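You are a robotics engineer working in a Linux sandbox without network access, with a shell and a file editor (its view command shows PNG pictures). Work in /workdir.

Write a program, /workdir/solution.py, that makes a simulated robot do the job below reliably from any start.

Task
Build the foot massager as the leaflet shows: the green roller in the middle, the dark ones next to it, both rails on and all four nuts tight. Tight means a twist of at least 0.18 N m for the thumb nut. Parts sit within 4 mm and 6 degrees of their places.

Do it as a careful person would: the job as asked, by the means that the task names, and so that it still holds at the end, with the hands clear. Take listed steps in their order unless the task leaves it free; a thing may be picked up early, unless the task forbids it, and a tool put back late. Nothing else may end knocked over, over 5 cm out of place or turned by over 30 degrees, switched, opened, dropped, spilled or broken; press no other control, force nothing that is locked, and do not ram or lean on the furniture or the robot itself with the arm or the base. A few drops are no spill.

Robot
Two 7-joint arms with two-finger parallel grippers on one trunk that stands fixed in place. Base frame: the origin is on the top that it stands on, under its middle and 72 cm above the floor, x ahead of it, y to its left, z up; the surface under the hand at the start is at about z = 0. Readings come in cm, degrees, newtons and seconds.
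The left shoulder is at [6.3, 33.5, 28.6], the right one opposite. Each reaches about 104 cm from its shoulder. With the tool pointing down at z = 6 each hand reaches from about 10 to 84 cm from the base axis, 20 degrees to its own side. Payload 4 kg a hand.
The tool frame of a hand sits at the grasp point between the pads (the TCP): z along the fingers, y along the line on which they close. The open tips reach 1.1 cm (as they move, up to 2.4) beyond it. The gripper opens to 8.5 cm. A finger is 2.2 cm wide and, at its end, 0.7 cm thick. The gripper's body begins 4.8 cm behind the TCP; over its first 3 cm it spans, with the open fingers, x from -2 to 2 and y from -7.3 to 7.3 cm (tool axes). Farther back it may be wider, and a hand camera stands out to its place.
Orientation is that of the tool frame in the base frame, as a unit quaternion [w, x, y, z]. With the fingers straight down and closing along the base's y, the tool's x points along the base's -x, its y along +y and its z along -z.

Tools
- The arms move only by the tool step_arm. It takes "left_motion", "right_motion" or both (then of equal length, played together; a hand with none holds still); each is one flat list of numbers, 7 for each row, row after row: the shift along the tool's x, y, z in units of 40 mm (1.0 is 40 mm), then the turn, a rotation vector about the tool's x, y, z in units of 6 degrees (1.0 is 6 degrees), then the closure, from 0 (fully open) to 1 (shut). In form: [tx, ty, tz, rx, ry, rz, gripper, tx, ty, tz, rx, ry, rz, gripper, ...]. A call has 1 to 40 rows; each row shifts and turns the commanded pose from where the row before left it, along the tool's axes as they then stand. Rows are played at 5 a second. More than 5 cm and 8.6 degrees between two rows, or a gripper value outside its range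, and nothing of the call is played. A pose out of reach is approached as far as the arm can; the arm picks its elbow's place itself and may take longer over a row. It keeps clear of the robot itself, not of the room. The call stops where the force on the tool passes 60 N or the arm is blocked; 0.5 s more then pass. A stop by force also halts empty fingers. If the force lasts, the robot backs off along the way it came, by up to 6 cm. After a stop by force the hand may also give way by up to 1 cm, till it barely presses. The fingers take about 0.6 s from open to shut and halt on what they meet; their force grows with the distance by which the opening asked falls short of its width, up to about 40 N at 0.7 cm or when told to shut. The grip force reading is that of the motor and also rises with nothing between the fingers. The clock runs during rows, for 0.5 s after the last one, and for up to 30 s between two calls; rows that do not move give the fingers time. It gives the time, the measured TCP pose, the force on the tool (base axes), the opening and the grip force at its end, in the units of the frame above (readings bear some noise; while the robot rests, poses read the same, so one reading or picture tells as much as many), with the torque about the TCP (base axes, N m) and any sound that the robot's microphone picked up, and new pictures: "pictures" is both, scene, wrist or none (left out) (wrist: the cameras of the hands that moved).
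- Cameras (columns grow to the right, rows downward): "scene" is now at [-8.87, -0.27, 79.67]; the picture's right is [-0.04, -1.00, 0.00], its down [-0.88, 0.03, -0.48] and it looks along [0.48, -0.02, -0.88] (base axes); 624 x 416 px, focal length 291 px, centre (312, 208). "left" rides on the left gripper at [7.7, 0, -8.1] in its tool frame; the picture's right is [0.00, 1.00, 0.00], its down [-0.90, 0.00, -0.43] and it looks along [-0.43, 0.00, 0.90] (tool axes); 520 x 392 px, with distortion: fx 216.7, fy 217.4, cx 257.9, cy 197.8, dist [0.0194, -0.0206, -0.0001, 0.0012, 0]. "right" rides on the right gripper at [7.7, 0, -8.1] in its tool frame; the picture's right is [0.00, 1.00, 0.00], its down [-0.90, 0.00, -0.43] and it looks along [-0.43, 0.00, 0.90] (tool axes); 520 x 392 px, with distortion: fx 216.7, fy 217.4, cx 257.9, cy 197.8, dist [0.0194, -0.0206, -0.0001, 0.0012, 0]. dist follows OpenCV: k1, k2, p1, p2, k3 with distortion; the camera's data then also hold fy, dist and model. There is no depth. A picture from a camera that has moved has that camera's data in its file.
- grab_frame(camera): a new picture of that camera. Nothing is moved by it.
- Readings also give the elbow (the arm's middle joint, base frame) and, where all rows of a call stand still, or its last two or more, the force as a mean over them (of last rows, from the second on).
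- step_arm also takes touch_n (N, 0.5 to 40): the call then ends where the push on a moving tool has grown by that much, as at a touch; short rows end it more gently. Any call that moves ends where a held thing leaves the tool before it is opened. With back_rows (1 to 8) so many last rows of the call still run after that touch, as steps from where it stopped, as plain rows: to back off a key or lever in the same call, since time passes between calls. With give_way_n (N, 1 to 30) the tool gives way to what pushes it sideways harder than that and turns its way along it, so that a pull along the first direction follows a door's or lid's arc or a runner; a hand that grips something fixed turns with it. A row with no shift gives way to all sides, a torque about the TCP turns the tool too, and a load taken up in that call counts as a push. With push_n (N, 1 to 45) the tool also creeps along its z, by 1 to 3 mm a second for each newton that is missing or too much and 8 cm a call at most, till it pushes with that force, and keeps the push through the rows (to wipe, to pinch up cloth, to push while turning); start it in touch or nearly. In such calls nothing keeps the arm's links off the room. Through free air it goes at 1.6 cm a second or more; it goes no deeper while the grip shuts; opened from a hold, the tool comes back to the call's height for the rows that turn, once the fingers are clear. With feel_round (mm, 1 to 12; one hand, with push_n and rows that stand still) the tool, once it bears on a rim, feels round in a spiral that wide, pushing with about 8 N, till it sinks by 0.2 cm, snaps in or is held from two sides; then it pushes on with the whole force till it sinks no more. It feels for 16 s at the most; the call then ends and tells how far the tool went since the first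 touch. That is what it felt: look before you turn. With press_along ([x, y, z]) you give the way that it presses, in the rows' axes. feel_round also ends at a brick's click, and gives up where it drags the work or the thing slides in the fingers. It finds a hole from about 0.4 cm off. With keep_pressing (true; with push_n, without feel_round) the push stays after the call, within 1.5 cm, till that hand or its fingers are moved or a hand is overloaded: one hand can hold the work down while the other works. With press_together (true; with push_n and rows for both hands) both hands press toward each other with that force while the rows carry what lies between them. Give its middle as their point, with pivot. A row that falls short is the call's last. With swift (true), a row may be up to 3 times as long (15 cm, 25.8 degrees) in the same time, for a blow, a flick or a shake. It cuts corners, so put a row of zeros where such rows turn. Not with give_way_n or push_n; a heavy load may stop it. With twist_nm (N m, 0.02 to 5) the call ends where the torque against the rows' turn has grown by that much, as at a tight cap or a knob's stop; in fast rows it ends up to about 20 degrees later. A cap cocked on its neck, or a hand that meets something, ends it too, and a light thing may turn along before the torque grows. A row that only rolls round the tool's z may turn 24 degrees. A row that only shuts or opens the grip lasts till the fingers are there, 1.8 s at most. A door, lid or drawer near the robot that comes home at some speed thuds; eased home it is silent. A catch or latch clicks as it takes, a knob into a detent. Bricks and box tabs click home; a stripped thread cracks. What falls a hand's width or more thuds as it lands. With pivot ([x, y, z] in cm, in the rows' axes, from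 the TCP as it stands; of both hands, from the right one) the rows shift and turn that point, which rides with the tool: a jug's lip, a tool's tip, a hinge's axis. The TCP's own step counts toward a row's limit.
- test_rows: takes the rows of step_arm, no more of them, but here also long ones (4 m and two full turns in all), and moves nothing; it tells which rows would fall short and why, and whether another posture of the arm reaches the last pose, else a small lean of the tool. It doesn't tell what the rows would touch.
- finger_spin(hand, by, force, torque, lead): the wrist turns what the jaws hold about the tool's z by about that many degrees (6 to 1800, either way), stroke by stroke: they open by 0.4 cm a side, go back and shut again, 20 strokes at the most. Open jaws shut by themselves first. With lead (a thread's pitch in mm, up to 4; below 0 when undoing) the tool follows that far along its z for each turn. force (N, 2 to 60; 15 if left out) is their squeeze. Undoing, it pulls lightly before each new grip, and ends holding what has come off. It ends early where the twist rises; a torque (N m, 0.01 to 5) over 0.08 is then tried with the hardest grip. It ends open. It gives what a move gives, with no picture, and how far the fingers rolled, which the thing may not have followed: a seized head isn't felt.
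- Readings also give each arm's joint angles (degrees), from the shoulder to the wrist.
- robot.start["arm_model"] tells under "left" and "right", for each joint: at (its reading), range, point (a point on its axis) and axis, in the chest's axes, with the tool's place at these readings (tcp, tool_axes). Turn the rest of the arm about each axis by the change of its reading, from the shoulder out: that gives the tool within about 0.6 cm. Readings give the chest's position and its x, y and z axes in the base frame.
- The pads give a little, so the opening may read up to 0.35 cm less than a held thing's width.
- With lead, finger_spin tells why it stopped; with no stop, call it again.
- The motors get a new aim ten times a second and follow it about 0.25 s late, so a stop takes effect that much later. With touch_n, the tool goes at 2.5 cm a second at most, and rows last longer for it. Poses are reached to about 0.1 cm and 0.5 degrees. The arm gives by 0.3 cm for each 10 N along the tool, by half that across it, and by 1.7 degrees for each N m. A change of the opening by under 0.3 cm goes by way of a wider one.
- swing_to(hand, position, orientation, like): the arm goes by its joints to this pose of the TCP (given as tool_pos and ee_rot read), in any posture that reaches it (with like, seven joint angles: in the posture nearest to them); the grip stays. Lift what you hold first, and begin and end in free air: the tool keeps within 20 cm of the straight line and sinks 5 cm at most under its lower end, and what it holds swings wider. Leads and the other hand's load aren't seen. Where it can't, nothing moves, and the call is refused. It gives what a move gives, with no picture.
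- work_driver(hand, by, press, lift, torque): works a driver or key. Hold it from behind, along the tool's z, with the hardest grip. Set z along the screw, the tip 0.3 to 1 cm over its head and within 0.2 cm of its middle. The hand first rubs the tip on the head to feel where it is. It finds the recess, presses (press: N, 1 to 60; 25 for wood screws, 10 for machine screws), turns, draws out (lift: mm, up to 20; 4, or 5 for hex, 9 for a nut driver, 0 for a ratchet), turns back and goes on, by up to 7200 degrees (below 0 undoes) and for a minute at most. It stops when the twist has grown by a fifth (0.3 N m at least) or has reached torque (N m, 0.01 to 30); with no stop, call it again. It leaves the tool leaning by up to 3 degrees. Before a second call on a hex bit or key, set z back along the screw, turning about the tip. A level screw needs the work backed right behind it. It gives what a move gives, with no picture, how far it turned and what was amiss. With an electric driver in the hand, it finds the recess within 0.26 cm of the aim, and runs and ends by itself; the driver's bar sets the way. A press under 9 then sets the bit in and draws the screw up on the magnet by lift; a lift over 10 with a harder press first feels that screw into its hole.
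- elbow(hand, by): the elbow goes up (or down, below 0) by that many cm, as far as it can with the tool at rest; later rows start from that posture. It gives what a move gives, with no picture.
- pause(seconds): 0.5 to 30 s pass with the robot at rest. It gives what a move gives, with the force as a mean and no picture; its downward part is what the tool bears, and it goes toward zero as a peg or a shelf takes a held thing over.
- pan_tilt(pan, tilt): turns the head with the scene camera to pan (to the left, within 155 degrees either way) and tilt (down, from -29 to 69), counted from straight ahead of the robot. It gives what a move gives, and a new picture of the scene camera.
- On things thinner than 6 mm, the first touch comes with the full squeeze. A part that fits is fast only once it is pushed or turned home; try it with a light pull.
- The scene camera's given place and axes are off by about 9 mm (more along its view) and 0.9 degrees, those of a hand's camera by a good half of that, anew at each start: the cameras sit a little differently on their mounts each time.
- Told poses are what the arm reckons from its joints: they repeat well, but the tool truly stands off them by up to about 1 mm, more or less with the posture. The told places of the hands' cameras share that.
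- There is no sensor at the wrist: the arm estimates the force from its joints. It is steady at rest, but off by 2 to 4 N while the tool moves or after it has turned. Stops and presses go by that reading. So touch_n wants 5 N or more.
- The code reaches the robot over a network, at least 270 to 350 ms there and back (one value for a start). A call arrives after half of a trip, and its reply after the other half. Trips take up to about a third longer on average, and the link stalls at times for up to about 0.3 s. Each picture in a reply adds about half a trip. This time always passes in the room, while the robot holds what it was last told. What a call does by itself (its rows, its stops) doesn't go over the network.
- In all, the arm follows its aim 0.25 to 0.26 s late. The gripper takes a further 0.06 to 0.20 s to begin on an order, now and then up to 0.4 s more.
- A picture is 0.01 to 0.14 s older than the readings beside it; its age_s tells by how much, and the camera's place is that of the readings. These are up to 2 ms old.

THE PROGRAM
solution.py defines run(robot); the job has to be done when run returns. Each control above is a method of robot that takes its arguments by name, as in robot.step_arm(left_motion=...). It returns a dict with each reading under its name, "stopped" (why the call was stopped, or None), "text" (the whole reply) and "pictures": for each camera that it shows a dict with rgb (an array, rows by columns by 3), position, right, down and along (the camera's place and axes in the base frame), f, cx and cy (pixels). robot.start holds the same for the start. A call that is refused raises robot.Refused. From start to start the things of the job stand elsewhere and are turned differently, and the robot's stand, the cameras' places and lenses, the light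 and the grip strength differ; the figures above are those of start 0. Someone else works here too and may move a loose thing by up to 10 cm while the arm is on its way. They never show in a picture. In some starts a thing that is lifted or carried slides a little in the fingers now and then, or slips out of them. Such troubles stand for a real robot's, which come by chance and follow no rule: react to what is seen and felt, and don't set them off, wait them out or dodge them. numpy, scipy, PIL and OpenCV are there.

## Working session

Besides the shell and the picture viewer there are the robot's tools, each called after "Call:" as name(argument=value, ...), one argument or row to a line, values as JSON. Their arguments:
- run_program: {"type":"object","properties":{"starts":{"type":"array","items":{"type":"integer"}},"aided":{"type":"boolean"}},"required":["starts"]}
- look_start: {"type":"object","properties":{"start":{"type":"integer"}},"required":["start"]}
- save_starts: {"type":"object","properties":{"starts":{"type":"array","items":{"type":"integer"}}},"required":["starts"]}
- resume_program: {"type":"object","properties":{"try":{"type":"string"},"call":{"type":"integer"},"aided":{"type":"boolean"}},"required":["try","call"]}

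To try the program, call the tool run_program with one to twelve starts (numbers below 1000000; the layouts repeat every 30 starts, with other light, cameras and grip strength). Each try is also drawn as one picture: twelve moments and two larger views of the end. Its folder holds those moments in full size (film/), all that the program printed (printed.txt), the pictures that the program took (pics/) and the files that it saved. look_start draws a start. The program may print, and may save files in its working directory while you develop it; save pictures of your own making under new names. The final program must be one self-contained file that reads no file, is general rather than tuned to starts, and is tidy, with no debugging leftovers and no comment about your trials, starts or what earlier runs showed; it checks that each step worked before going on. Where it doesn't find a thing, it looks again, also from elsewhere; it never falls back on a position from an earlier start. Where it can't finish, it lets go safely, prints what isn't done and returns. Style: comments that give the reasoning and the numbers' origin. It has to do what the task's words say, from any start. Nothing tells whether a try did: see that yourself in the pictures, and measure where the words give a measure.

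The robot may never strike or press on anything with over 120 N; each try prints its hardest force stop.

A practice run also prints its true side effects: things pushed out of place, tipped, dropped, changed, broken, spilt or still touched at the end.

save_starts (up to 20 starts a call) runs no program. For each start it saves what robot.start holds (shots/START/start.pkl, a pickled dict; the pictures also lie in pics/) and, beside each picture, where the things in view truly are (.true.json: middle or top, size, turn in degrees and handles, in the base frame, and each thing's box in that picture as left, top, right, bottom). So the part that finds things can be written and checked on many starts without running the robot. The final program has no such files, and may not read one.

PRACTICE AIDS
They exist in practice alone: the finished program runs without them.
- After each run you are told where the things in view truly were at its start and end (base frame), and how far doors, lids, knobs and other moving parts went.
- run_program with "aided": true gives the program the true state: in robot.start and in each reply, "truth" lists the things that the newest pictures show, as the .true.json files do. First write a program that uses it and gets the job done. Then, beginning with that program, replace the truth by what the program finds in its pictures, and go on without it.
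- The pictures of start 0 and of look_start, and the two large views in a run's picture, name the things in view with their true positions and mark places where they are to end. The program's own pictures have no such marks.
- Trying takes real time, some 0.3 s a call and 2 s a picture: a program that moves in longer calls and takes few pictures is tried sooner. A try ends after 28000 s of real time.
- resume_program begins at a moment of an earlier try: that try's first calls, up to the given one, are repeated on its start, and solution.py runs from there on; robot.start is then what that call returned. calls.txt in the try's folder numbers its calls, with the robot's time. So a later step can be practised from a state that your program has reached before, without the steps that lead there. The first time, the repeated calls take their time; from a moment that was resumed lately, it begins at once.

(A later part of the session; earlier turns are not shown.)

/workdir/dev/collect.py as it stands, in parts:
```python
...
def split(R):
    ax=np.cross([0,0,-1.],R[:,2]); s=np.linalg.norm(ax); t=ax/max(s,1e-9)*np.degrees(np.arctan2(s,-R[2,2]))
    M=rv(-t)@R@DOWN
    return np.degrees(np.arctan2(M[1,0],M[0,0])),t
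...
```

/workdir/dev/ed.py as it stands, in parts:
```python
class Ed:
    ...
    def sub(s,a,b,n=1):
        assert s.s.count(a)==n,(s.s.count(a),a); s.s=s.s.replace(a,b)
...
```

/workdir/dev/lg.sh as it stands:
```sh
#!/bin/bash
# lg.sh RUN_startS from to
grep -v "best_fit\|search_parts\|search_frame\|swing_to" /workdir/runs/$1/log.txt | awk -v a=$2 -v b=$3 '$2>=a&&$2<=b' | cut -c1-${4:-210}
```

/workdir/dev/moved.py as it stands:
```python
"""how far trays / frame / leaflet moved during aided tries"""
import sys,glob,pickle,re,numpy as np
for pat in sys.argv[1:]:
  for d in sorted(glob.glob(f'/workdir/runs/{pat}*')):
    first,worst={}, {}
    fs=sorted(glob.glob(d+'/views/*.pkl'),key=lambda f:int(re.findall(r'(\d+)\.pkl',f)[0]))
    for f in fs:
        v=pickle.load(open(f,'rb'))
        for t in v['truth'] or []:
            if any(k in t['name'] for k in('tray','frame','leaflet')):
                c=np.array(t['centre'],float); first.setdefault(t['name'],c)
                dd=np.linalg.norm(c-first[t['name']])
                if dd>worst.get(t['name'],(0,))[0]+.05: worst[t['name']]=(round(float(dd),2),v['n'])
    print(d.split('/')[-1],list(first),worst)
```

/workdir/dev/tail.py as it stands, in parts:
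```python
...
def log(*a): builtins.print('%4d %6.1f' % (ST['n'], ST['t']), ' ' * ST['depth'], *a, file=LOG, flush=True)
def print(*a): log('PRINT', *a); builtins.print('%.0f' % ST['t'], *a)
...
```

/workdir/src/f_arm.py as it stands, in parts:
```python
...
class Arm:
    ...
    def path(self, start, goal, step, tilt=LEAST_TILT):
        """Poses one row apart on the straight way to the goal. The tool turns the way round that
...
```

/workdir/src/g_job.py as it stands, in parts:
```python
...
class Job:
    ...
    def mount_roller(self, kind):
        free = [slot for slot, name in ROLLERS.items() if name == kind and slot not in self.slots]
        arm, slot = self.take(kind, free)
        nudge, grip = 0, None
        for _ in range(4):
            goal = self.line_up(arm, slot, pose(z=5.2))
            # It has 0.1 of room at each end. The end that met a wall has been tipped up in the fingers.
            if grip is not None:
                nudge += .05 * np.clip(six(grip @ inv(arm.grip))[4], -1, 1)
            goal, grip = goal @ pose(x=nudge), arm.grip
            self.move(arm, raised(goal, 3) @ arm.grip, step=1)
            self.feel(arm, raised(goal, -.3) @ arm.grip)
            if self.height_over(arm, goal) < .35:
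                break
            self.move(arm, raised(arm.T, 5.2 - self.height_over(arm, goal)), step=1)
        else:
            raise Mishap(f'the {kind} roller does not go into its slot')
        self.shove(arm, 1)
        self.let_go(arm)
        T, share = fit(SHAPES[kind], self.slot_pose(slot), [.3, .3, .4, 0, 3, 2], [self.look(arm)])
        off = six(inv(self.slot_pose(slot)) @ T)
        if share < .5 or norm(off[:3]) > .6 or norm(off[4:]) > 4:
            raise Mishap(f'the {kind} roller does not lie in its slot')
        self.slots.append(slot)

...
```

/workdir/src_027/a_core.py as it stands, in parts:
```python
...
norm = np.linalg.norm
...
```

```bash
cd /workdir; grep -c leant runs/031*/log.txt; python dev/wr.py 031; python dev/moved.py 031; grep -H "SHIFT\|PRINT\|search_frame" runs/031*/log.txt | cut -c1-200; dev/lg.sh 031_start7 225 280 220 | grep -v best_fit;  dev/lg.sh 031_start0 385 470 220 | grep -v best_fit
```

```text
runs/031_start0/log.txt:0
runs/031_start12/log.txt:0
runs/031_start6/log.txt:0
runs/031_start7/log.txt:0
031_start0 ('51.25', '5.00') [(9.8, 185, 7), (12.2, 190, 7), (12.2, 194, 7), (12.3, 186, 7), (12.5, 187, 7), (12.5, 188, 7), (12.5, 189, 7)]
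031_start12 ('46.00', '-5.00') [(12.3, 108, 7), (15.1, 6, 7), (15.1, 11, 7), (15.1, 20, 7), (15.2, 88, 7), (15.2, 96, 7), (15.2, 99, 7)]
031_start6 ('52.25', '-11.00') [(17.9, 167, 7), (18.1, 99, 7), (19.2, 159, 7), (19.3, 40, 7), (20.3, 174, 7), (20.3, 175, 7), (20.3, 176, 7)]
031_start7 ('51.25', '0.00') [(11.1, 230, 7), (11.7, 221, 7), (12.0, 229, 7), (12.1, 225, 7), (12.1, 227, 7), (12.1, 228, 7), (12.2, 226, 7)]
031_start0 ['massager frame', 'green spares tray', 'green roller tray', 'foot massager leaflet'] {'massager frame': (0.1, 214)}
031_start12 ['massager frame', 'foot massager leaflet', 'green spares tray', 'green roller tray'] {'massager frame': (0.1, 228)}
031_start6 ['massager frame', 'foot massager leaflet', 'green spares tray', 'green roller tray'] {}
031_start7 ['massager frame', 'green spares tray', 'green roller tray', 'foot massager leaflet'] {'massager frame': (0.1, 215)}
runs/031_start0/log.txt:   1    6.1   search_frame [ [v0 v1]] -> True <36.25 3.52 0.00 h-85.9 s0.0>
runs/031_start0/log.txt:  79  230.3  SHIFT mount_rail [ 3.   -0.55  0.  ] -0.0
runs/031_start0/log.txt:  90  262.6   search_frame [ [v34 v35]] -> True <36.30 3.35 0.00 h-86.1 s0.0>
runs/031_start0/log.txt:  99  287.9  SHIFT mount_rail [-1.    2.16  0.  ] 0.0
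runs/031_start0/log.txt: 102  296.4    search_frame [ [v41 v42]] -> True <36.37 3.35 0.00 h-85.9 s0.0>
runs/031_start0/log.txt: 154  407.0  SHIFT check_rail [-2.62 -2.45  0.  ] 0.0
runs/031_start0/log.txt: 156  412.4  PRINT Trying again: a rail does not lie flat on its wall.
runs/031_start0/log.txt: 158  415.9  SHIFT mount_rail [-6.   2.1  0. ] -0.0
runs/031_start0/log.txt: 159  419.8    search_frame [ [v55 v56]] -> True <36.36 3.37 0.00 h-86.1 s0.0>
runs/031_start0/log.txt: 194  523.4  SHIFT mount_nut [-1.51  3.82  0.  ] 11.308120796052869
runs/031_start0/log.txt: 203  547.4    search_frame [ [v73 v74]] -> True <36.27 3.30 0.00 h-85.8 s0.0>
runs/031_start0/log.txt: 229  607.9  SHIFT mount_nut [-2.98 -1.5   0.  ] -0.0
runs/031_start0/log.txt: 240  636.2    search_frame [ [v84 v85]] -> True <36.28 3.35 0.00 h-86.0 s0.0>
runs/031_start0/log.txt: 252  663.6  PRINT The foot massager is built.
runs/031_start12/log.txt:   1    6.2   search_frame [ [v0 v1]] -> True <31.82 -6.71 0.00 h-79.9 s0.0>
runs/031_start12/log.txt:  11   49.1  SHIFT mount_roller [ 3.  -7.2  0. ] 0.0
runs/031_start12/log.txt:  20   92.6   search_frame [ [v13 v14]] -> True <31.47 -6.37 0.00 h-79.6 s0.0>
runs/031_start12/log.txt:  54  177.9  SHIFT mount_roller [0.4  2.59 0.  ] -0.0
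runs/031_start12/log.txt:  64  205.3   search_frame [ [v28 v29]] -> True <31.47 -6.37 0.00 h-79.5 s0.0>
runs/031_start12/log.txt:  87  262.0  SHIFT mount_rail [0.4  1.78 0.  ] -14.990437168897062
runs/031_start12/log.txt:  99  298.9   search_frame [ [v40 v41]] -> True <31.42 -6.39 0.00 h-79.7 s0.0>
runs/031_start12/log.txt: 108  322.5  SHIFT mount_rail [-2.09  4.06  0.  ] 0.0
runs/031_start12/log.txt: 112  333.0    search_frame [ [v47 v48]] -> True <31.48 -6.35 0.00 h-79.7 s0.0>
runs/031_start12/log.txt: 163  444.6  SHIFT check_rail [2.95 1.87 0.  ] 0.0
runs/031_start12/log.txt: 168  458.1    search_frame [ [v63 v64]] -> True <31.45 -6.42 0.00 h-79.7 s0.0>
runs/031_start12/log.txt: 206  532.7  SHIFT mount_nut [1.58 3.34 0.  ] 16.384841481206983
runs/031_start12/log.txt: 217  566.9    search_frame [ [v75 v76]] -> True <31.45 -6.31 0.00 h-79.6 s0.0>
runs/031_start12/log.txt: 280  718.1  PRINT The foot massager is built.
runs/031_start6/log.txt:   1    6.2   search_frame [ [v0 v1]] -> True <32.36 -12.23 0.00 h-84.7 s0.0>
runs/031_start6/log.txt:  38  136.4  SHIFT mount_roller [-3.18 -0.35  0.  ] 6.602477011365487
runs/031_start6/log.txt:  48  164.8   search_frame [ [v21 v22]] -> True <32.41 -12.29 0.00 h-84.6 s0.0>
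runs/031_start6/log.txt:  99  295.1  SHIFT mount_rail [3.   4.01 0.  ] 8.947548432272509
runs/031_start6/log.txt: 102  303.6    search_frame [ [v41 v42]] -> True <32.50 -12.30 0.00 h-84.6 s0.0>
runs/031_start6/log.txt: 158  445.0    search_frame [ [v56 v57]] -> True <32.47 -12.23 0.00 h-84.7 s0.0>
runs/031_start6/log.txt: 176  496.1  SHIFT mount_nut [-6.   -1.63  0.  ] 0.0
runs/031_start6/log.txt: 187  529.9    search_frame [ [v67 v68]] -> True <32.51 -12.31 0.00 h-84.7 s0.0>
runs/031_start6/log.txt: 231  630.3  PRINT The foot massager is built.
runs/031_start7/log.txt:   1    6.0   search_frame [ [v0 v1]] -> True <33.46 -0.72 0.00 h-88.9 s0.0>
runs/031_start7/log.txt:  24  100.5  SHIFT mount_roller [ 3.   -4.72  0.  ] 0.0
runs/031_start7/log.txt:  34  129.2   search_frame [ [v17 v18]] -> True <32.81 -0.19 0.00 h-89.0 s0.0>
runs/031_start7/log.txt:  84  276.9  PRINT Trying again: the toothed roller does not lie in its slot.
runs/031_start7/log.txt:  87  283.7    search_frame [ [v33 v34]] -> True <32.77 -0.14 0.00 h-88.9 s0.0>
runs/031_start7/log.txt: 101  338.6  SHIFT mount_rail [-1.72 -2.2   0.  ] -15.152114978071406
runs/031_start7/log.txt: 112  370.4   search_frame [ [v44 v45]] -> True <32.81 -0.23 0.00 h-89.0 s0.0>
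runs/031_start7/log.txt: 176  512.6  SHIFT mount_nut [ 3.   -1.78  0.  ] -15.540256154158993
runs/031_start7/log.txt: 177  517.1    search_frame [ [v63 v64]] -> True <32.75 -0.19 0.00 h-89.0 s0.0>
runs/031_start7/log.txt: 249  702.3  PRINT The foot massager is built.
  68  225.1   set_fingers [ left 4.60] -> None 4.61
  70  227.8    fit mount_roller [v28] [-0.11 -0.02 -0.03  0.   -0.57 -0.2 ] 0.67 TRUE [32.5, 11.0, 4.0] y-89.0 t0
  70  227.8  STATE
  70  227.8  > mount_roller [ toothed] real 283 cpu 70
  70  227.8   plan [ toothed [2] [left right]] -> 4.0 right <43.63 -16.29 3.57 f-0.5 l17> grip[ 4.2  0.   1.8 -0.   5.   0. ] w4.8 gap0.47 
  73  247.4   fit_loose [toothed [v29 v30]] -> <39.46 -16.92 1.62 h0.6 s0.6> TRUE [39.4, -16.9, 1.7] y-90.0 t79
  73  247.4   plan [ toothed [2] [right]] -> 4.4 right <43.59 -16.38 3.42 f-0.2 l17> grip[ 4.2  0.   1.8 -0.   5.   0. ] w4.8 gap0.41 
  75  260.9   feel [ right] -> 0.00 <43.59 -16.38 3.42 f-0.2 l17> at <43.62 -16.42 3.41 f-0.3 l17>
  76  262.7   set_fingers [ right 0] -> None 3.4
  78  266.9   see_load [ right v31] -> None in tool [-4.05  0.04  2.21 -0.01  4.6   0.06] TRUE [32.9, -11.4, 9.3] y-88.0 t63
  78  266.9   fit_frame [ [v31] [0.25 0.25 0.06 0.15 0.15 0.60]] -> [<32.76 -0.17 0.04 h-88.7 s0.1> 0.87] TRUE [32.8, -0.2, 3.5] y-89.0 t0
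  80  271.7   feel [ right] -> 0.15 <37.23 -11.23 5.62 f1.4 l5> at <37.26 -11.21 5.77 f1.5 l4>
  80  271.7   height_over [ right] -> -0.16 
  82  274.3   set_fingers [ right 4.60] -> None 4.61
  84  276.9    fit mount_roller [v32] [-0.5  -0.04 -0.44 -0.    1.28  0.03] 0.60 TRUE [32.9, -11.4, 4.0] y-89.0 t60
  84  276.9  PRINT Trying again: the toothed roller does not lie in its slot.
  84  276.9  > clear_up [] real 352 cpu 91
  85  279.0   set_fingers [ right 5.61] -> None 5.59
 145  387.7   feel [ right] -> 0.00 <37.16 -41.75 3.60 f-22.1 l5> at <37.20 -41.81 3.51 f-22.0 l5>
 146  389.2   set_fingers [ right 0] -> None 1.99
 148  396.5   see_load [ right v51] -> None in tool [-2.89 -0.02  2.21  0.05 -0.3   0.26] TRUE [31.7, 3.2, 8.3] y94.0 t1
 148  396.5   fit_frame [ [v51] [0.25 0.25 0.06 0.15 0.15 0.60]] -> [<36.31 3.31 0.10 h-85.9 s0.0> 0.87] TRUE [36.3, 3.3, 3.5] y-86.0 t0
 150  401.0   feel [ right 0.30] -> 0.00 <28.73 5.65 8.78 f94.3 l0> at <28.76 5.65 8.75 f94.1 l0>
 151  402.1   see_load [ right v52] -> None in tool [-2.89 -0.04  2.22  0.05 -0.39  0.21] TRUE [29.0, 2.9, 6.5] y94.0 t1
 151  402.1   height_over [ right] -> 1.23 
 152  404.1   feel [ right 0.30] -> 1.00 <28.69 5.66 7.31 f94.2 l0> at <28.79 5.70 8.30 f94.1 l1>
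 153  405.4   set_fingers [ right 2.89] -> None 2.89
 154  407.0  STATE
 154  407.0  SHIFT check_rail [-2.62 -2.45  0.  ] 0.0
 154  407.0  > check_rail [ -1] real 467 cpu 78
 156  412.4    fit check_rail [v53 v54] [ 0.16  0.62 -0.35 -9.34 -0.12 -0.11] 0.35 TRUE [29.0, 2.9, 5.3] y94.0 t0
 156  412.4  PRINT Trying again: a rail does not lie flat on its wall.
 156  412.4  > clear_up [] real 473 cpu 78
 157  414.0   set_fingers [ right 8.50] -> None 8.51
 158  415.9  STATE
 158  415.9  SHIFT mount_rail [-6.   2.1  0. ] -0.0
 158  415.9  > mount_rail [ -1] real 475 cpu 78
 158  415.9   > survey [ rail] real 475 cpu 78
 160  430.0   plan [ rail [-1] [left right]] -> 3.3 left <29.18 0.15 7.52 f-85.8 l1> grip[2.8 0.  2.3 0.  0.  0. ] w3.6 gap0.24 
 164  451.5   fit_loose [rail [v59 v60 v61]] -> <29.02 2.91 5.23 h94.0 s1.1> TRUE [29.0, 2.9, 5.3] y94.0 t0
 164  451.5   plan [ rail [-1] [left]] -> 3.0 left <29.17 0.11 7.55 f-86.0 l1> grip[2.8 0.  2.3 0.  0.  0. ] w3.6 gap0.30 
 166  460.5   feel [ left] -> 0.00 <29.17 0.11 7.55 f-86.0 l1> at <29.13 0.06 7.57 f-85.9 l1>
 167  462.0   set_fingers [ left 0] -> None 1.99
 169  464.9   see_load [ left v62] -> None in tool [-2.83 -0.02  2.34  0.05 -0.11  0.1 ] TRUE [31.5, 3.0, 8.2] y94.0 t1
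 169  464.9   fit_frame [ [v62] [0.25 0.25 0.06 0.15 0.15 0.60]] -> [<36.33 3.36 0.06 h-86.0 s0.1> 0.85] TRUE [36.3, 3.3, 3.5] y-86.0 t0
 171  469.4   feel [ left 0.30] -> 0.00 <29.14 0.02 8.87 f-85.9 l0> at <29.13 0.02 8.86 f-85.9 l0>
```

```bash
cd /workdir; python - <<'EOF'
import glob,re,numpy as np
rows=[]
for f in sorted(glob.glob('runs/02[3-9]*/log.txt')+glob.glob('runs/03*/log.txt')):
    for l in open(f):
        m=re.search(r'fit mount_roller \[v\d+\] \[([^\]]*)\] ([\d.]+)(.*)',l)
        if m: rows.append((f.split('/')[1],[float(x) for x in m.group(1).split()],float(m.group(2)),m.group(3)))
a=np.array([r[1]+[r[2]] for r in rows]); print(len(a)); np.set_printoptions(precision=2,suppress=True)
print(np.percentile(a,[0,1,5,50,95,99,100],axis=0))
for r in rows:
    if np.linalg.norm(r[1][:3])>.42 or r[2]<.56 or np.linalg.norm(r[1][4:])>2.5: print(r)
EOF
grep -h "fit check_rail" runs/02[3-9]*/log.txt runs/03*/log.txt | python -c "
import sys,re,numpy as np
np.set_printoptions(precision=2,suppress=True)
a=[]
for l in sys.stdin:
    m=re.search(r'\] \[([^\]]*)\] ([\d.]+)',l); r=[float(x) for x in m.group(1).split()]+[float(m.group(2))]; a.append(r)
    if abs(r[2])>.2 or abs(r[4])>1 or r[6]<.6: print(l.strip())
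print(len(a)); print(np.percentile(a,[0,1,5,50,95,99,100],axis=0))"
```

```text
212
[[-0.55 -0.08 -0.44  0.   -1.18 -0.58  0.6 ]
 [-0.3  -0.07 -0.23  0.   -1.01 -0.51  0.63]
 [-0.13 -0.04 -0.07  0.   -0.86 -0.37  0.65]
 [-0.1   0.01  0.04  0.   -0.28 -0.03  0.73]
 [-0.05  0.06  0.17  0.    0.31  0.43  0.8 ]
 [-0.04  0.08  0.21 -0.    0.92  0.64  0.83]
 [-0.03  0.09  0.25  0.    1.64  0.73  0.84]]
('030_start197', [-0.55, 0.08, -0.43, -0.0, 1.64, 0.14], 0.65, ' TRUE [28.4, -11.2, 4.0] y-90.0 t7')
('031_start7', [-0.5, -0.04, -0.44, -0.0, 1.28, 0.03], 0.6, ' TRUE [32.9, -11.4, 4.0] y-89.0 t60')
151  417.3    fit check_rail [v48 v49] [-0.04 -0.02  0.67  9.15  0.71 -0.07] 0.89
162  460.8    fit check_rail [v52 v53] [0.1  0.   0.73 9.81 0.02 0.06] 0.84 TRUE [19.7, -1.8, 6.0] y98.0 t10
156  412.4    fit check_rail [v53 v54] [ 0.16  0.62 -0.35 -9.34 -0.12 -0.11] 0.35 TRUE [29.0, 2.9, 5.3] y94.0 t0
165  449.7    fit check_rail [v60 v61] [-0.28  0.21 -0.72  2.16  3.48 -0.26] 0.51 TRUE [24.1, -7.7, 5.3] y-80.0 t0
88
[[-0.28 -0.14 -0.72 -9.34 -0.69 -0.29  0.35]
 [-0.15 -0.12 -0.4  -1.74 -0.42 -0.28  0.49]
 [-0.1  -0.1  -0.11 -0.49 -0.28 -0.25  0.74]
 [-0.    0.02 -0.03  0.57 -0.03 -0.06  0.8 ]
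 [ 0.08  0.08  0.07  1.7   0.19  0.15  0.84]
 [ 0.13  0.26  0.68  9.24  1.07  0.25  0.86]
 [ 0.16  0.62  0.73  9.81  3.48  0.32  0.89]]
```

```bash
cd /workdir; python - <<'EOF'
import sys; sys.path.insert(0,'dev')
from ed import Ed
with Ed('src/g_job.py') as e:
    e.sub("""        if share < .5 or norm(off[:3]) > .6 or norm(off[4:]) > 4:
""","""        # One picture tells distance poorly, so it may seem deeper than it can be. Only too high is a fault.
        if share < .5 or off[2] > .5 or norm(off[:3]) > 1 or norm(off[4:]) > 4:
""")
EOF
cat src/b_shapes.py src/c_view.py
```

```text
# ---------------------------------------------------------------- the things
# All sizes were measured on the kit. Each thing has its own axes: x along its length, z up.
# outline(eye) gives points on the edges that a camera at `eye` sees, and their directions.

PITCH = 5.6                # between the frame's slots
WALL_TOP = 4.8
STUD_X, STUD_Y, STUD_TOP = 8.4, 7.4, 6.9
AXLE_Z = 4.0               # a seated roller's axis
RAIL_Z = 5.25              # a seated rail's middle
NUT_Z = 6.6                # a tight nut's middle


def line(a, b, step=.5):
    a, b = np.array(a, float), np.array(b, float)
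    n = max(1, round(norm(b - a) / step))
    return a + np.outer((np.arange(n) + .5) / n, b - a), np.tile(unit(b - a), (n, 1))


def circle(centre, radius, count):
    a = np.arange(count) * 2 * np.pi / count
    c, s = np.cos(a), np.sin(a)
    return centre + radius * np.c_[c, s, 0 * a], np.c_[-s, c, 0 * a]


def rectangle(x0, x1, y0, y1, z, step=.5, trim=.2):
    """The four sides, without the corners, which are rounded."""
    return ([line([x0 + trim, y, z], [x1 - trim, y, z], step) for y in (y0, y1)]
            + [line([x, y0 + trim, z], [x, y1 - trim, z], step / 2) for x in (x0, x1)])


def joined(pieces):
    return np.vstack([p for p, _ in pieces]), np.vstack([d for _, d in pieces])


def stud_outline(x, y, eye, z0):
    across = unit(np.cross(UP, eye - [x, y, 0])) * .3
    return [line([x, y, z0 + .1] + s * across, [x, y, STUD_TOP - .25] + s * across, .2) for s in (-1, 1)]


class Frame:
    """The frame, with the rails that are on it (by the side, +1 or -1, of their wall)."""

    def __init__(self, rails=(), nuts=()):
        self.rails, self.nuts = rails, nuts

    def outline(self, eye):
        # The slots' chamfered mouths, 1.14 wide, cut each wall's top into six pieces.
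        cuts = [-13.4] + [k * PITCH + s * .57 for k in range(-2, 3) for s in (-1, 1)] + [13.4]
        pieces = []
        for side in (-1, 1):
            if side in self.rails:
                P, D = Rail().outline(eye - [0, side * STUD_Y, RAIL_Z], holes=False)
                pieces.append((P + [0, side * STUD_Y, RAIL_Z], D))
            else:
                for x0, x1 in zip(cuts[::2], cuts[1::2]):
                    pieces += rectangle(x0, x1, side * STUD_Y - .9, side * STUD_Y + .9, WALL_TOP, .7)
            for end in (-1, 1):
                if (end, side) not in self.nuts:
                    foot = WALL_TOP + .9 * (side in self.rails)
                    pieces += stud_outline(end * STUD_X, side * STUD_Y, eye, foot)
        return joined(pieces)


class Rail:
    """27 x 2 x 0.9, with a hole 0.72 wide for each stud. Its two faces look alike."""

    def outline(self, eye, holes=True):
        near, top = np.copysign([1, .45], eye[1:])
        aside, over = abs(eye[1:]) - [1, .45]           # how far the eye stands off a side and a face
        pieces = [line([-13.2, near, top], [13.2, near, top])]
        if over > .1 * aside:
            pieces = rectangle(-13.5, 13.5, -1, 1, top, .5, .3)
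        if aside > .2 * over:
            pieces.append(line([-13.2, near, -top], [13.2, near, -top]))
        for end in (-1, 1):
            if over < .5 * aside:
                pieces.append(line([end * 13.5, .8 * near, -.35], [end * 13.5, .8 * near, .35], .15))
            elif holes:
                pieces.append(circle([end * STUD_X, 0, top], .36, 28))
        return joined(pieces)


class Hole:
    """The mouth of a nut's hole, 0.8 wide. From close by it is far sharper than the fluted rim."""

    def outline(self, eye):
        return circle([0, 0, .9 * np.sign(eye[2])], .4, 32)


class Turned:
    """A body of revolution. Its profile is a list of (place along the axis, radius)."""

    def __init__(self, profile, axes, rings=()):
        self.profile, self.axes, self.rings = np.array(profile, float), np.array(axes, float), rings

    def outline(self, eye):
        eye = self.axes @ eye                           # from here on the axis is z
        z, r = self.profile.T
        rise, flare = np.diff(z), np.diff(r)
        pieces = []
        for k in range(len(z) - 1):
            # The two lines along which the view grazes this cone.
            graze = (r[k] + flare[k] / max(rise[k], 1e-6) * (eye[2] - z[k])) / norm(eye[:2])
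            if rise[k] > 0 and abs(graze) < 1:
                for a in np.radians(heading(eye)) + np.array([-1, 1]) * np.arccos(graze):
                    pieces.append(line(*([r[i] * np.cos(a), r[i] * np.sin(a), z[i]] for i in (k, k + 1)), .25))
            # A ridge is part of the outline where one of its two faces is turned away.
            if k and flare[k - 1] * rise[k] > flare[k] * rise[k - 1]:
                P, D = circle([0, 0, z[k]], r[k], int(8 + 16 * r[k]))
                outward, upward = P[:, :2] @ eye[:2] / r[k] - r[k], eye[2] - z[k]
                below, above = (rise[i] * outward > flare[i] * upward for i in (k - 1, k))
                pieces.append((P[below != above], D[below != above]))
        pieces += [circle([0, 0, height], radius, 16) for height, radius in self.rings]
        P, D = joined(pieces)
        ray = P[:, None] + np.arange(.1, 4, .1)[:, None] * unit(eye - P)[:, None]
        inside = ((norm(ray[..., :2], axis=2) < np.interp(ray[..., 2], z, r) - .02)
                  & (ray[..., 2] > z[0]) & (ray[..., 2] < z[-1]))
        seen = ~inside.any(1)
        return P[seen] @ self.axes, D[seen] @ self.axes


PIECES = {'jade': 5, 'ribbed': 16, 'toothed': 8}       # beads, ribs or wheels on a roller


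def roller(count, piece):
    """A roller whose 12.8 long body repeats one piece, on a steel axle 0.6 thick and 16.2 long."""
    body = [(-6.4 + (k + u) * 12.8 / count, r) for k in range(count) for u, r in piece] + [(6.4, piece[0][1])]
    axle = [(6.4, .3), (8.1, .3), (8.1, 0)]
    return Turned([(-x, r) for x, r in axle[::-1]] + body + axle, np.eye(3)[[1, 2, 0]])


SHAPES = {
    'jade': roller(PIECES['jade'], [(0, 1.15), (.15, 1.55), (.37, 1.76), (.63, 1.76), (.85, 1.55)]),
    'ribbed': roller(PIECES['ribbed'], [(0, 1.72), (.5, 1.45)]),
    'toothed': roller(PIECES['toothed'], [(0, 1.15), (.3, 1.8), (.7, 1.8)]),
    'rail': Rail(),
    # The nut's grip is fluted and 2.6 across, but its outline shows at the flutes' depth.
    'nut': Turned([(-.9, 0), (-.9, .75), (-.25, .75), (-.1, 1.14), (.75, 1.14), (.9, 1.07), (.9, 0)], np.eye(3),
                  rings=[(.9, 1.07), (.9, .38), (-.9, .73), (-.9, .34)]),
}


# ---------------------------------------------------------------- pictures

class View:
    """One picture of a hand camera. `mount` is that camera's error on its mount."""

    def __init__(self, picture, tool, width, mount):
        self.rgb = picture['rgb'].astype(np.float32)
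        self.told = np.eye(4)
        axes = np.array([picture['right'], picture['down'], picture['along']]).T
        self.told[:3, :3] = Rotation.from_matrix(axes).as_matrix()
        self.told[:3, 3] = picture['position']
        self.tool, self.mount = tool, mount
        self.focal = np.array([picture['f'], picture['fy']])
        self.centre = np.array([picture['cx'], picture['cy']])
        self.dist = picture['dist']
        # Brightness and two colour differences; brass on wood shows mainly in the latter.
        r, g, b = cv2.split(self.rgb)
        self.tones = np.dstack([(r + g + b) / 3, r - g, g - b])
        self.level = cv2.GaussianBlur(self.tones[..., 0], (0, 0), 4) + 20
        self.clear = np.zeros(self.level.shape, np.uint8)
        self.clear[4:-55, 4:-4] = 1                     # the gripper's body fills the last rows
        for side in (-1, 1):
            pad, back, link = (corners(box) for box in finger_boxes(width))
            root = corners((-2, 2, 0, 5, -7.5, -7.5))
            for points in (np.vstack([pad, back]), np.vstack([link, root])):
                self.hide(apply(self.tool, points * [1, side, 1]), 3 if mount.any() else 12)

    @property
    def camera(self):
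        return self.told @ pose(*self.mount)

    def project(self, points):
        C = apply(inv(self.camera), points)
        x, y = (C[..., k] / np.maximum(C[..., 2], .3) for k in (0, 1))
        r2 = np.minimum(x * x + y * y, 3)               # the lens model holds inside the picture only
        k1, k2, p1, p2, k3 = self.dist
        gain = 1 + r2 * (k1 + r2 * (k2 + r2 * k3))
        return np.stack([x * gain + 2 * p1 * x * y + p2 * (r2 + 2 * x * x),
                         y * gain + p1 * (r2 + 2 * y * y) + 2 * p2 * x * y], -1) * self.focal + self.centre

    def hide(self, points, margin=3):
        """Disregards what lies behind the hull of these points."""
        hull = cv2.convexHull(self.project(points).astype(np.int32))
        cv2.fillConvexPoly(self.clear, hull, 0)
        cv2.polylines(self.clear, [hull], True, 0, 2 * margin)

    def without(self, hulls):
        """A copy that disregards what lies behind each of these sets of points."""
        view = copy.copy(self)
        view.clear = self.clear.copy()
        for points in hulls:
            ahead = points[apply(inv(self.camera), points)[:, 2] > 4]
            if len(ahead) > 2:
                view.hide(ahead)
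        return view

    def sees(self, pixels):
        return sample(self.clear, pixels, cv2.INTER_NEAREST) > 0

    def trace(self, shape, T):
        """The shape's outline points that are in sight, their pixels and the edges' normals there."""
        P, D = shape.outline(apply(inv(T), self.camera[:3, 3]))
        pixels = self.project(apply(T, P))
        normals = unit(self.project(apply(T, P + .02 * D)) - pixels)[:, ::-1] * [1, -1]
        seen = self.sees(pixels)
        return P[seen], pixels[seen], normals[seen]

    def share_in_sight(self, shape, T):
        return len(self.trace(shape, T)[0]) / len(shape.outline(apply(inv(T), self.camera[:3, 3]))[0])

    def edges(self, shape, T, reach):
        """Looks across the outline, `reach` pixels each way, for the edge that is really there."""
        P, pixels, normals = self.trace(shape, T)
        steps = np.arange(-reach - 1.5, reach + 1.6, .25)
        across = pixels[:, None] + steps[:, None] * normals[:, None]
        along = (normals[:, ::-1] * [1, -1])[:, None]
        profile = sum(sample(self.tones, across + k * along, cv2.INTER_CUBIC) for k in (-1, 0, 1)) / 3
        slope = norm(ndimage.gaussian_filter1d(profile, 2, axis=1, order=1), axis=2) * 4
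        slope /= sample(self.level, pixels)[:, None]
        inner = slope[:, 6:-6]
        peaks = (inner >= slope[:, 5:-7]) & (inner >= slope[:, 7:-5])
        merit = peaks * inner * np.exp(-.7 * (steps[6:-6] / reach) ** 2)
        rows, best = np.arange(len(P)), merit.argmax(1) + 6
        a, b, c = (slope[rows, best + k] for k in (-1, 0, 1))
        offset = steps[best] + np.clip(.125 * (a - c) / np.minimum(a - 2 * b + c, -1e-9), -.2, .2)
        # A change of 1 % a pixel is grain or wood figure, one of 5 % is surely an edge.
        weight = np.clip((b - .01) / .04, 0, 1) * peaks.any(1)
        return P, pixels + offset[:, None] * normals, normals, weight

    def flow(self):
        return edge_field(self.tones, self.level, 1.2)


def sample(image, pixels, how=cv2.INTER_LINEAR):
    """The image at these pixels, and zero outside it."""
    shape = pixels.shape[:-1] + image.shape[2:]
    if pixels.size == 0:
        return np.zeros(shape, image.dtype)
    grid = pixels.astype(np.float32).reshape(len(pixels), -1, 2)
    return cv2.remap(image, grid, None, how).reshape(shape)


def edge_field(tones, level, blur):
    """Each pixel's edge as a complex number of twice its angle, so that dark-to-light and
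    light-to-dark count alike and clutter cancels; its size levels off at 1."""
    tones = cv2.GaussianBlur(tones, (0, 0), .7)
    slope = (cv2.Sobel(tones, -1, 1, 0) + 1j * cv2.Sobel(tones, -1, 0, 1)) / (8 * level[..., None])
    field = (slope ** 2).sum(2) / ((abs(slope) ** 2).sum(2) + .04 ** 2)
    return ndimage.gaussian_filter(field, blur).astype(np.complex64)


def misfit(view, T, edges):
    P, found, normals, _ = edges
    return ((view.project(apply(T, P)) - found) * normals).sum(1)


def descend(x, sigma, residuals, weights, scale):
    """Gauss-Newton steps on residuals in pixels, robust beyond `scale`, with x held to zero by sigma."""
    for _ in range(3):
        r = residuals(x)
        J = np.array([(residuals(x + 1e-3 * e) - r) / 1e-3 for e in np.eye(len(x))])
        # Neighbouring edge points share their errors, so each counts as one of a pixel's noise.
        Jw = J * weights / (1 + (r / scale) ** 2)
        x = x - np.linalg.solve(Jw @ J.T + np.diag(sigma ** -2.), Jw @ r + x / sigma ** 2)
    return x


def support(shape, T, views):
    """The share of the outline in sight that lies on real edges."""
    hits = []
    for view in views:
        edges = view.edges(shape, T, 2)
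        hits.append(edges[3] * np.exp(-(misfit(view, T, edges) / 1.2) ** 2))
    hits = np.concatenate(hits)
    return hits.sum() / (len(hits) + 5)


def fit(shape, prior, sigma, views, tries=4):
    """The pose near `prior` whose outline fits the pictures best, and its support.
    sigma tells how far off the prior may be, along and about the shape's own axes."""
    sigma = np.maximum(sigma, 1e-3)
    # Rate many poses roughly first: ribs and slots repeat, so there are false fits close by.
    guesses = np.random.default_rng(0).normal(size=(6000, 6)) * sigma
    guesses[0] = 0
    rating = -.003 * ((guesses / sigma) ** 2).sum(1)
    for view in views:
        P, pixels, normals = view.trace(shape, prior)
        if len(P) > 5:
            few = slice(None, None, 1 + len(P) // 200)
            J = np.array([view.project(apply(prior @ pose(*(.01 * e)), P[few])) - pixels[few] for e in np.eye(6)])
            field = (view.flow() * view.clear).astype(np.complex64)
            seen = sample(np.dstack([field.real, field.imag]), pixels[few] + np.tensordot(guesses, J / .01, 1))
            wanted = (normals[few] @ [1, 1j]) ** 2
            rating += (seen[..., 0] * wanted.real + seen[..., 1] * wanted.imag).mean(1) / len(views)
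    results = []
    for _ in range(tries):
        x = guesses[rating.argmax()]
        rating[norm((guesses - x) / sigma, axis=1) < .8] = -9
        for reach in (4, 3, 2, 1.5):
            edges = [view.edges(shape, prior @ pose(*x), reach) for view in views]
            x = descend(x, sigma,
                        lambda x: np.concatenate([misfit(v, prior @ pose(*x), e) for v, e in zip(views, edges)]),
                        np.concatenate([e[3] for e in edges]), reach / 3)
        share = support(shape, prior @ pose(*x), views)
        results.append((share - .003 * ((x / sigma) ** 2).sum(), share, prior @ pose(*x)))
    _, share, T = max(results, key=lambda result: result[0])
    return T, share


def calibrate(views, frame):
    """Finds the camera's error on its mount from pictures of the frame from several sides.
    The views share one `mount`, which is set. Returns the frame's pose and its support."""
    shape, mount = Frame(), views[0].mount
    places = [fit(shape, frame, [.6, .6, .5, 1, 1, 1.5], [view], 6)[0] for view in views]
    sigma = np.array([2, 2, .05, .1, .1, 3] + [.5] * 3 + [.8] * 3)
    x = np.r_[np.zeros(6), mount]

    def residuals(x):
        mount[:] = x[6:]
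        return np.concatenate([misfit(v, frame @ pose(*x[:6]), e) for v, e in zip(views, edges)])

    for reach, scale in ((1.5, 5), (3, 1), (2, .6), (1.5, .5)):
        edges = [view.edges(shape, place, reach) for view, place in zip(views, places)]
        x = descend(x, sigma, residuals, np.concatenate([e[3] for e in edges]), scale)
        mount[:] = x[6:]
        places = [frame @ pose(*x[:6])] * len(views)
    return places[0], support(shape, places[0], views)
```

```bash
cd /workdir; cat src/d_search.py
```

```text
# ---------------------------------------------------------------- searching the table

CELL = .25                 # the size of a pixel of the top view


def ramp(x, low, high):
    return np.clip((x - low) / (high - low), 0, 1)


def colours(view, pixels):
    """The logarithm of these pixels' colours over the table's, which takes out the light's cast."""
    log = np.log(view.rgb[view.clear > 0] + 6)
    red, yellow = log[:, 0] - log[:, 1], log[:, 1] - log[:, 2]
    wood = (red > .08) & (red < .45) & (yellow > .2) & (yellow < .7) & (log[:, 0] > 4.4)
    rgb = sample(cv2.GaussianBlur(view.rgb, (0, 0), .6), pixels)
    burnt_out = .4 * ramp(rgb.min(-1, keepdims=True), 190, 240)     # brighter than it can read
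    return np.log(rgb + 6) + burnt_out - np.median(log[wood] if wood.any() else log, 0)


def likeness(kind, log, blur):
    """How much each pixel looks like that kind, 0 to 1, from the logarithm of its colour over
    the table's. `blur` is the number of pixels in half a centimetre."""
    light, red, yellow = log.mean(-1), log[..., 0] - log[..., 1], log[..., 1] - log[..., 2]
    # White gloss on the table lowers `yellow` twice as much as `red`, so this leaves gloss out.
    redder = red - .5 * yellow
    busy = cv2.GaussianBlur(abs(light - cv2.GaussianBlur(light, (0, 0), .8 * blur)), (0, 0), blur)
    return {
        'frame': lambda: -.3 * np.maximum(likeness('tray', log, blur), likeness('leaflet', log, blur)),
        'tray': lambda: ramp(red, -.15, -.3) * ramp(light, 0, -.2),
        'leaflet': lambda: ramp(yellow, -.15, -.3) * ramp(light, -.7, -.4),
        'jade': lambda: ramp(red, -.1, -.25) * ramp(busy, .05, .12) * ramp(light, -.9, -.5),
        'ribbed': lambda: ramp(redder, .15, .35) * ramp(light, -.5, -.9),
        'toothed': lambda: ramp(abs(red - .03), .2, .1) * ramp(abs(yellow), .3, .15) * ramp(busy, .03, .08),
        'rail': lambda: ramp(redder, .05, .18),
        'nut': lambda: np.maximum(ramp(yellow - red, .12, .35) * ramp(red, -.32, -.2), ramp(light, .5, .8)),
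    }[kind]().astype(np.float32)


# For each kind: the height at which it shows, the half-sizes of its coloured patch, the turns to try.
LOOKS = {
    'frame': (WALL_TOP, 13.4, 8.3, range(-90, 90, 3)),
    'tray': (.5, 14.5, 13, range(-20, 21, 4)),
    'leaflet': (0, 1, 21, range(-20, 21, 4)),
    'jade': (2.5, 6.4, 1.6, range(0, 180, 6)),
    'ribbed': (2.5, 6.4, 1.7, range(0, 180, 6)),
    'toothed': (2.5, 6.4, 1.7, range(0, 180, 6)),
    'rail': (1.8, 13.5, 1, range(0, 180, 3)),
    'nut': (2, 1.25, 1.25, [0]),
}


def top_view(views, z):
    """The pictures laid on the plane at height z, each spot taken from the camera nearest to it."""
    grid = np.stack(np.meshgrid(np.arange(-4, 62, CELL), np.arange(-76, 76, CELL), z, indexing='ij'), -1)[:, :, 0]
    log, nearest = np.zeros(grid.shape, np.float32), np.full(grid.shape[:2], 60.)
    for view in views:
        pixels, distance = view.project(grid), norm(grid - view.camera[:3, 3], axis=2)
        better = view.sees(pixels) & (distance < nearest)
        log[better], nearest[better] = colours(view, pixels)[better], distance[better]
    return grid, log, cv2.erode((nearest < 60).astype(np.uint8), np.ones((5, 5)))


def candidates(kind, views, count, rise=0, shape=None, about=0):
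    """The most likely places of that kind, best first, by its colour and its outline from above.
    `rise` is how much higher than on the table it is looked for, `about` its likely heading."""
    height, long, wide, turns = LOOKS[kind]
    turns = about + np.array(turns)
    grid, log, seen = top_view(views, height + rise)
    colour = likeness(kind, log, .5 / CELL) * seen
    tones = np.dstack([log.mean(2), log[..., 0] - log[..., 1], log[..., 1] - log[..., 2]])
    field = edge_field(tones, np.ones(seen.shape), 1) * seen
    half = int(np.hypot(long, wide) / CELL) + 8
    offsets = np.stack(np.mgrid[-half:half + 1, -half:half + 1], -1) * CELL
    shape = shape or SHAPES.get(kind)
    scores = []
    for turn in turns:
        T = pose(rz=turn)
        x, y = np.moveaxis(abs(offsets @ T[:2, :2]), -1, 0)
        outside = np.hypot(x, y) - long if kind == 'nut' else np.maximum(x - long, y - wide)
        inner, ring = outside < 0, (outside > .3) & (outside < 1.5)
        if kind == 'leaflet':                           # more of it lies behind its lowest strip
            ring &= offsets @ T[:2, 0] < long
        contrast = 0 if kind == 'frame' else .7         # the frame has the table's own colour
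        score = signal.correlate(colour, inner / inner.sum() - contrast * ring / ring.sum(), 'same', 'fft')
        if shape:
            P, D = shape.outline(np.array([.01, .01, 999]))
            cells, D = np.round(apply(T, P)[:, :2] / CELL).astype(int) + half, apply(T, D)
            template = np.zeros(inner.shape, np.complex64)
            np.add.at(template, tuple(cells.T), (D[:, 0] - 1j * D[:, 1]) ** 2 / len(P))
            score += signal.correlate(field, template, 'same', 'fft').real
        scores.append(score)
    best, which = np.max(scores, 0), np.argmax(scores, 0)
    # The frame also matches itself a slot further on, so its neighbours stay in the running.
    apart = (3, 3) if kind == 'frame' else (1.7 * long, 1.7 * wide)
    found = []
    for _ in range(count):
        cell = np.unravel_index(best.argmax(), best.shape)
        T = pose(*grid[cell], rz=turns[which[cell]])
        found.append((best[cell], T))
        best[(abs(apply(inv(T), grid)[..., :2]) < apart).all(2)] = -9
    return found


def colour_share(kind, T, views):
    """How much of the part, at this pose, has the colour of its kind, in the picture that shows it best."""
    _, long, wide, _ = LOOKS[kind]
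    x, y = np.meshgrid(np.arange(-long - 1, long + 1, CELL / 2), np.arange(-wide - 1, wide + 1, CELL / 2))
    inner = (abs(np.hypot(x, y) - .75) < .25) if kind == 'nut' else (abs(x) < long - .3) & (abs(y) < .6 * wide)
    face = levelled(T) if kind == 'nut' else T
    points = apply(face, np.dstack([x, y, 0 * x + .9 * abs(T[2, 2]) * (kind == 'nut')]))
    shares = []
    for view in views:
        pixels = view.project(points)
        seen = likeness(kind, colours(view, pixels), 1 / CELL)[inner & view.sees(pixels)]
        shares.append(seen.sum() / (len(seen) + .1 * inner.sum()))
    return max(shares)


def best_fit(shape, T, views, guesses):
    """The best of several fits. Each guess is (turn from T, sigma, handicap for being unusual)."""
    fits = [(fit(shape, T @ turn, sigma, views, 2), handicap) for turn, sigma, handicap in guesses]
    return max(fits, key=lambda f: f[0][1] - f[1])[0]


def levelled(T):
    """The same place and heading, without any tilt."""
    return pose(*T[:3, 3], rz=heading(T[:, 0]))


def unrolled(T):
    """The same place and x axis, with the y axis level."""
    return levelled(T) @ pose(ry=-np.degrees(np.arcsin(T[2, 0])))


def slant(T):
    """The angle between a pose's z axis and the vertical."""
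    return np.degrees(np.arccos(np.clip(T[2, 2], -1, 1)))


def fit_anyhow(kind, T, views, blocks):
    """Fits a part that looks as if it lay at T. One that has fallen may lie higher or lean, so
    unless the fit is good, its ends are also tried at other heights along their lines of sight.
    Of those fits only such count as rest on the blocks."""
    shape, long = SHAPES[kind], LOOKS[kind][1]
    sigma = {'rail': [1, .4, .6, 12, 4, 1.5], 'nut': [.3, .3, .3, 3, 3, 0]}.get(kind, [.5, .4, .5, 0, 5, 3])
    fits = [fit(shape, T, sigma, views, 2)]
    if fits[0][1] < .75 and colour_share(kind, T, views) > .35:
        eye = min((view.camera[:3, 3] for view in views), key=lambda eye: norm(eye - T[:3, 3]))
        rays = apply(T, [[-long, 0, 0], [long, 0, 0]]) - eye
        levels = np.linspace(1.5, 5.5 + long / 4, 3)    # what leans on the frame ends above it
        for heights in np.arange(1.4, 7)[:, None] if kind == 'nut' else itertools.product(levels, repeat=2):
            a, b = eye + rays * ((heights - eye[2]) / rays[:, 2])[:, None]
            guess = pose(*(a + b) / 2, rz=heading(b - a)) @ pose(ry=-np.degrees(np.arcsin(unit(b - a)[2])))
            found, share = fit(shape, guess, sigma, views, 1)
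            if is_borne(kind, found, blocks):
                fits.append((found, share - (.12 if kind == 'nut' else .05)))
    return max(fits, key=lambda f: f[1])


def fit_close(kind, T, views):
    """Fits a part that lies about at T, on any of its sides."""
    shape = SHAPES[kind]
    if kind == 'nut':
        flat, tipped = [.4, .4, .3, 0, 0, 0], [.4, .4, .3, 12, 12, 0]
        T, turn = pose(*T[:3, 3]), pose(*-T[:3, 3]) @ T
        guesses = [(pose(), flat, 0), (pose(), tipped, .04), (pose(rx=180), flat, .02), (pose(rx=180), tipped, .05)]
        fits = [best_fit(shape, T, views, guesses + [(turn, tipped, .04)] * int(slant(turn) > 30))]
        if fits[0][1] < .68:                            # it may lie on its rim, or on its rim and its boss
            turns = [pose(rz=a) @ pose(rx=b) for a in range(0, 360, 45) for b in (52, 90)]
            fits.append(best_fit(shape, T, views, [(turn, tipped, 0) for turn in turns]))
        return max(fits, key=lambda f: f[1])
    if kind == 'rail':                                  # it may lean on something or stand on its edge
        rolls = (0, -22, 22, -45, 45, -68, 68, 90)
        for sigma in ([1, .6, .6, 8, 4, 2], [.4, .2, .2, 8, 1.5, .7]):      # first its line, then its roll
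            T, share = best_fit(shape, unrolled(T), views, [(pose(rx=a), sigma, abs(a) / 3000) for a in rolls])
        if share < .75:                                 # its long edges fit anywhere along their line
            shifts = [(pose(x=x), [1, .1, .1, 3, .5, .3], abs(x) / 400) for x in range(-8, 9, 2)]
            T, share = best_fit(shape, T, views, shifts)
        return T @ pose(rx=180 * (T[2, 2] < 0)), share
    T, _ = fit(shape, unrolled(T), [.5, .4, .5, 0, 5, 3], views)
    # A fit that is off by a whole piece matches everywhere but at the ends.
    shifts = [pose(x=k * 12.8 / PIECES[kind]) for k in range(-2, 3)]
    return best_fit(shape, T, views, [(shift, [.1, .1, .2, 0, 1, .7], 0) for shift in shifts])


def fit_loose(kind, T, views, blocks):
    """The pose of the part that seemed to lie at T, from close pictures. None if it isn't there."""
    shape = SHAPES[kind]
    found, share = fit_close(kind, T, views)
    if share < .68:
        T, _ = fit_anyhow(kind, pose(*found[:3, 3]) if kind == 'nut' else unrolled(found), views, blocks)
        found, share = max((found, share), fit_close(kind, T, views), key=lambda f: f[1])
    # True fits reach 0.6 or more in both, a rail's 0.75; a wrong place stays under 0.45 in colour.
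    there = share > (.64 if kind == 'rail' else .52) and colour_share(kind, found, views) > .5
    still_there = support(shape, found, views[-1:]) > .4 and (
        kind == 'nut' or colour_share(kind, found, views[-1:]) > .35)
    return found if there and still_there else None
```

```bash
cd /workdir; for d in runs/0[123]*_start*; do if [ -f $d/log.txt ] && ! grep -q "_dropping" $d/solution.py; then n=$(grep -c "slipped" $d/log.txt); e=$(grep -c "is built" $d/log.txt); m=$(grep -c "> mount_" $d/log.txt); echo "$(basename $d) mounts=$m built=$e $(grep PRINT $d/log.txt | grep -v 'is built' | sed 's/.*PRINT //; s/Trying again: //' | cut -c1-50 | sort | uniq -c | tr -s ' ' | tr '\n' ';')"; fi; done | awk '{split($2,a,"="); if (a[2]>=8) print}' | cut -c1-250
```

```text
015_start0 mounts=12 built=1  1 the nut is no longer where it was.;
015_start1 mounts=16 built=0  1 Not finished: the same step failed six times.; 8 the nut does not go onto its stud.;
017_start1 mounts=11 built=1 
017_start11 mounts=12 built=1  1 the nut slipped out of the fingers.;
017_start23 mounts=11 built=1 
017_start28 mounts=12 built=1  1 the toothed roller does not go into its slot.;
017_start3 mounts=11 built=1 
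017_start4 mounts=20 built=0  1 Not done: put on and tighten a nut.; 2 While clearing up: the left arm stopped: out of re; 1 the left arm stopped: out of reach.; 9 the nut is no longer where it was.;
017_start6 mounts=11 built=1 
017_start7 mounts=11 built=1 
019_start32 mounts=11 built=1 
019_start34 mounts=21 built=0  1 Not done: put on and tighten a nut.; 1 the fingers did not close on the nut.; 4 the left arm stopped: out of reach.; 6 the right arm stopped: out of reach.;
019_start35 mounts=11 built=1 
019_start38 mounts=12 built=1  1 the fingers did not close on the rail.;
019_start45 mounts=16 built=0  1 Not done: put on a rail; see that the rail lies fl; 1 the fingers did not close on the rail.; 9 the rail is not where it seemed to be.;
019_start47 mounts=16 built=1  3 The right arm keeps its posture: it found no way t; 2 While clearing up: the right arm stopped: out of r; 4 the left arm stopped: out of reach.; 1 the right arm stopped: out of reach.;
019_start49 mounts=16 built=0  1 Not done: put on a rail; see that the rail lies fl; 1 the fingers did not close on the rail.; 3 the left arm stopped: out of reach.; 2 the rail is not where it seemed to be.; 1 the rail slipped out of the fingers.; 3 
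019_start54 mounts=11 built=1 
019_start56 mounts=11 built=1 
019_start57 mounts=16 built=0  1 Not done: put on a rail; see that the rail lies fl; 8 the fingers met something on their way to the rail; 1 the rail cannot be put in place with this grip.; 1 the rail is not where it seemed to be.;
020_start64 mounts=11 built=1 
020_start75 mounts=11 built=1 
020_start77 mounts=11 built=1 
020_start79 mounts=12 built=1  1 the fingers did not close on the nut as they shoul;
020_start82 mounts=11 built=1 
020_start87 mounts=12 built=1  1 the fingers met something on their way to the rail;
020_start88 mounts=12 built=1  1 the toothed roller does not go into its slot.;
020_start89 mounts=11 built=1 
022_start100 mounts=11 built=1 
022_start104 mounts=12 built=1  1 the nut did not get tight.;
022_start108 mounts=11 built=1 
022_start110 mounts=11 built=1 
022_start111 mounts=11 built=1 
022_start113 mounts=11 built=1 
022_start115 mounts=12 built=1  1 the nut is not where it seemed to be.;
022_start116 mounts=11 built=1 
022_start92 mounts=11 built=1 
022_start95 mounts=11 built=1 
022_start98 mounts=11 built=1 
022_start99 mounts=11 built=1 
024_start131 mounts=12 built=0  1 Not done: put on and tighten a nut.; 8 no loose nut is to be seen.; 2 the nut is not where it seemed to be.;
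027_start181 mounts=14 built=1  1 the left arm stopped: stopped in row 2 (left hand); 1 the nut slipped out of the fingers.; 1 the rail slipped out of the fingers.;
027_start183 mounts=12 built=1  1 the nut slipped out of the fingers.;
027_start184 mounts=11 built=1 
027_start191 mounts=11 built=1 
027_start195 mounts=11 built=1 
027_start197 mounts=11 built=1 
027_start199 mounts=11 built=1 
027_start202 mounts=11 built=1 
027_start204 mounts=11 built=1 
027_start207 mounts=11 built=1 
027_start208 mounts=11 built=1 
027_start209 mounts=12 built=1  1 the toothed slipped out of the fingers.;
031_start0 mounts=12 built=1  1 a rail does not lie flat on its wall.;
031_start12 mounts=11 built=1 
031_start6 mounts=11 built=1 
031_start7 mounts=12 built=1  1 the toothed roller does not lie in its slot.;
```

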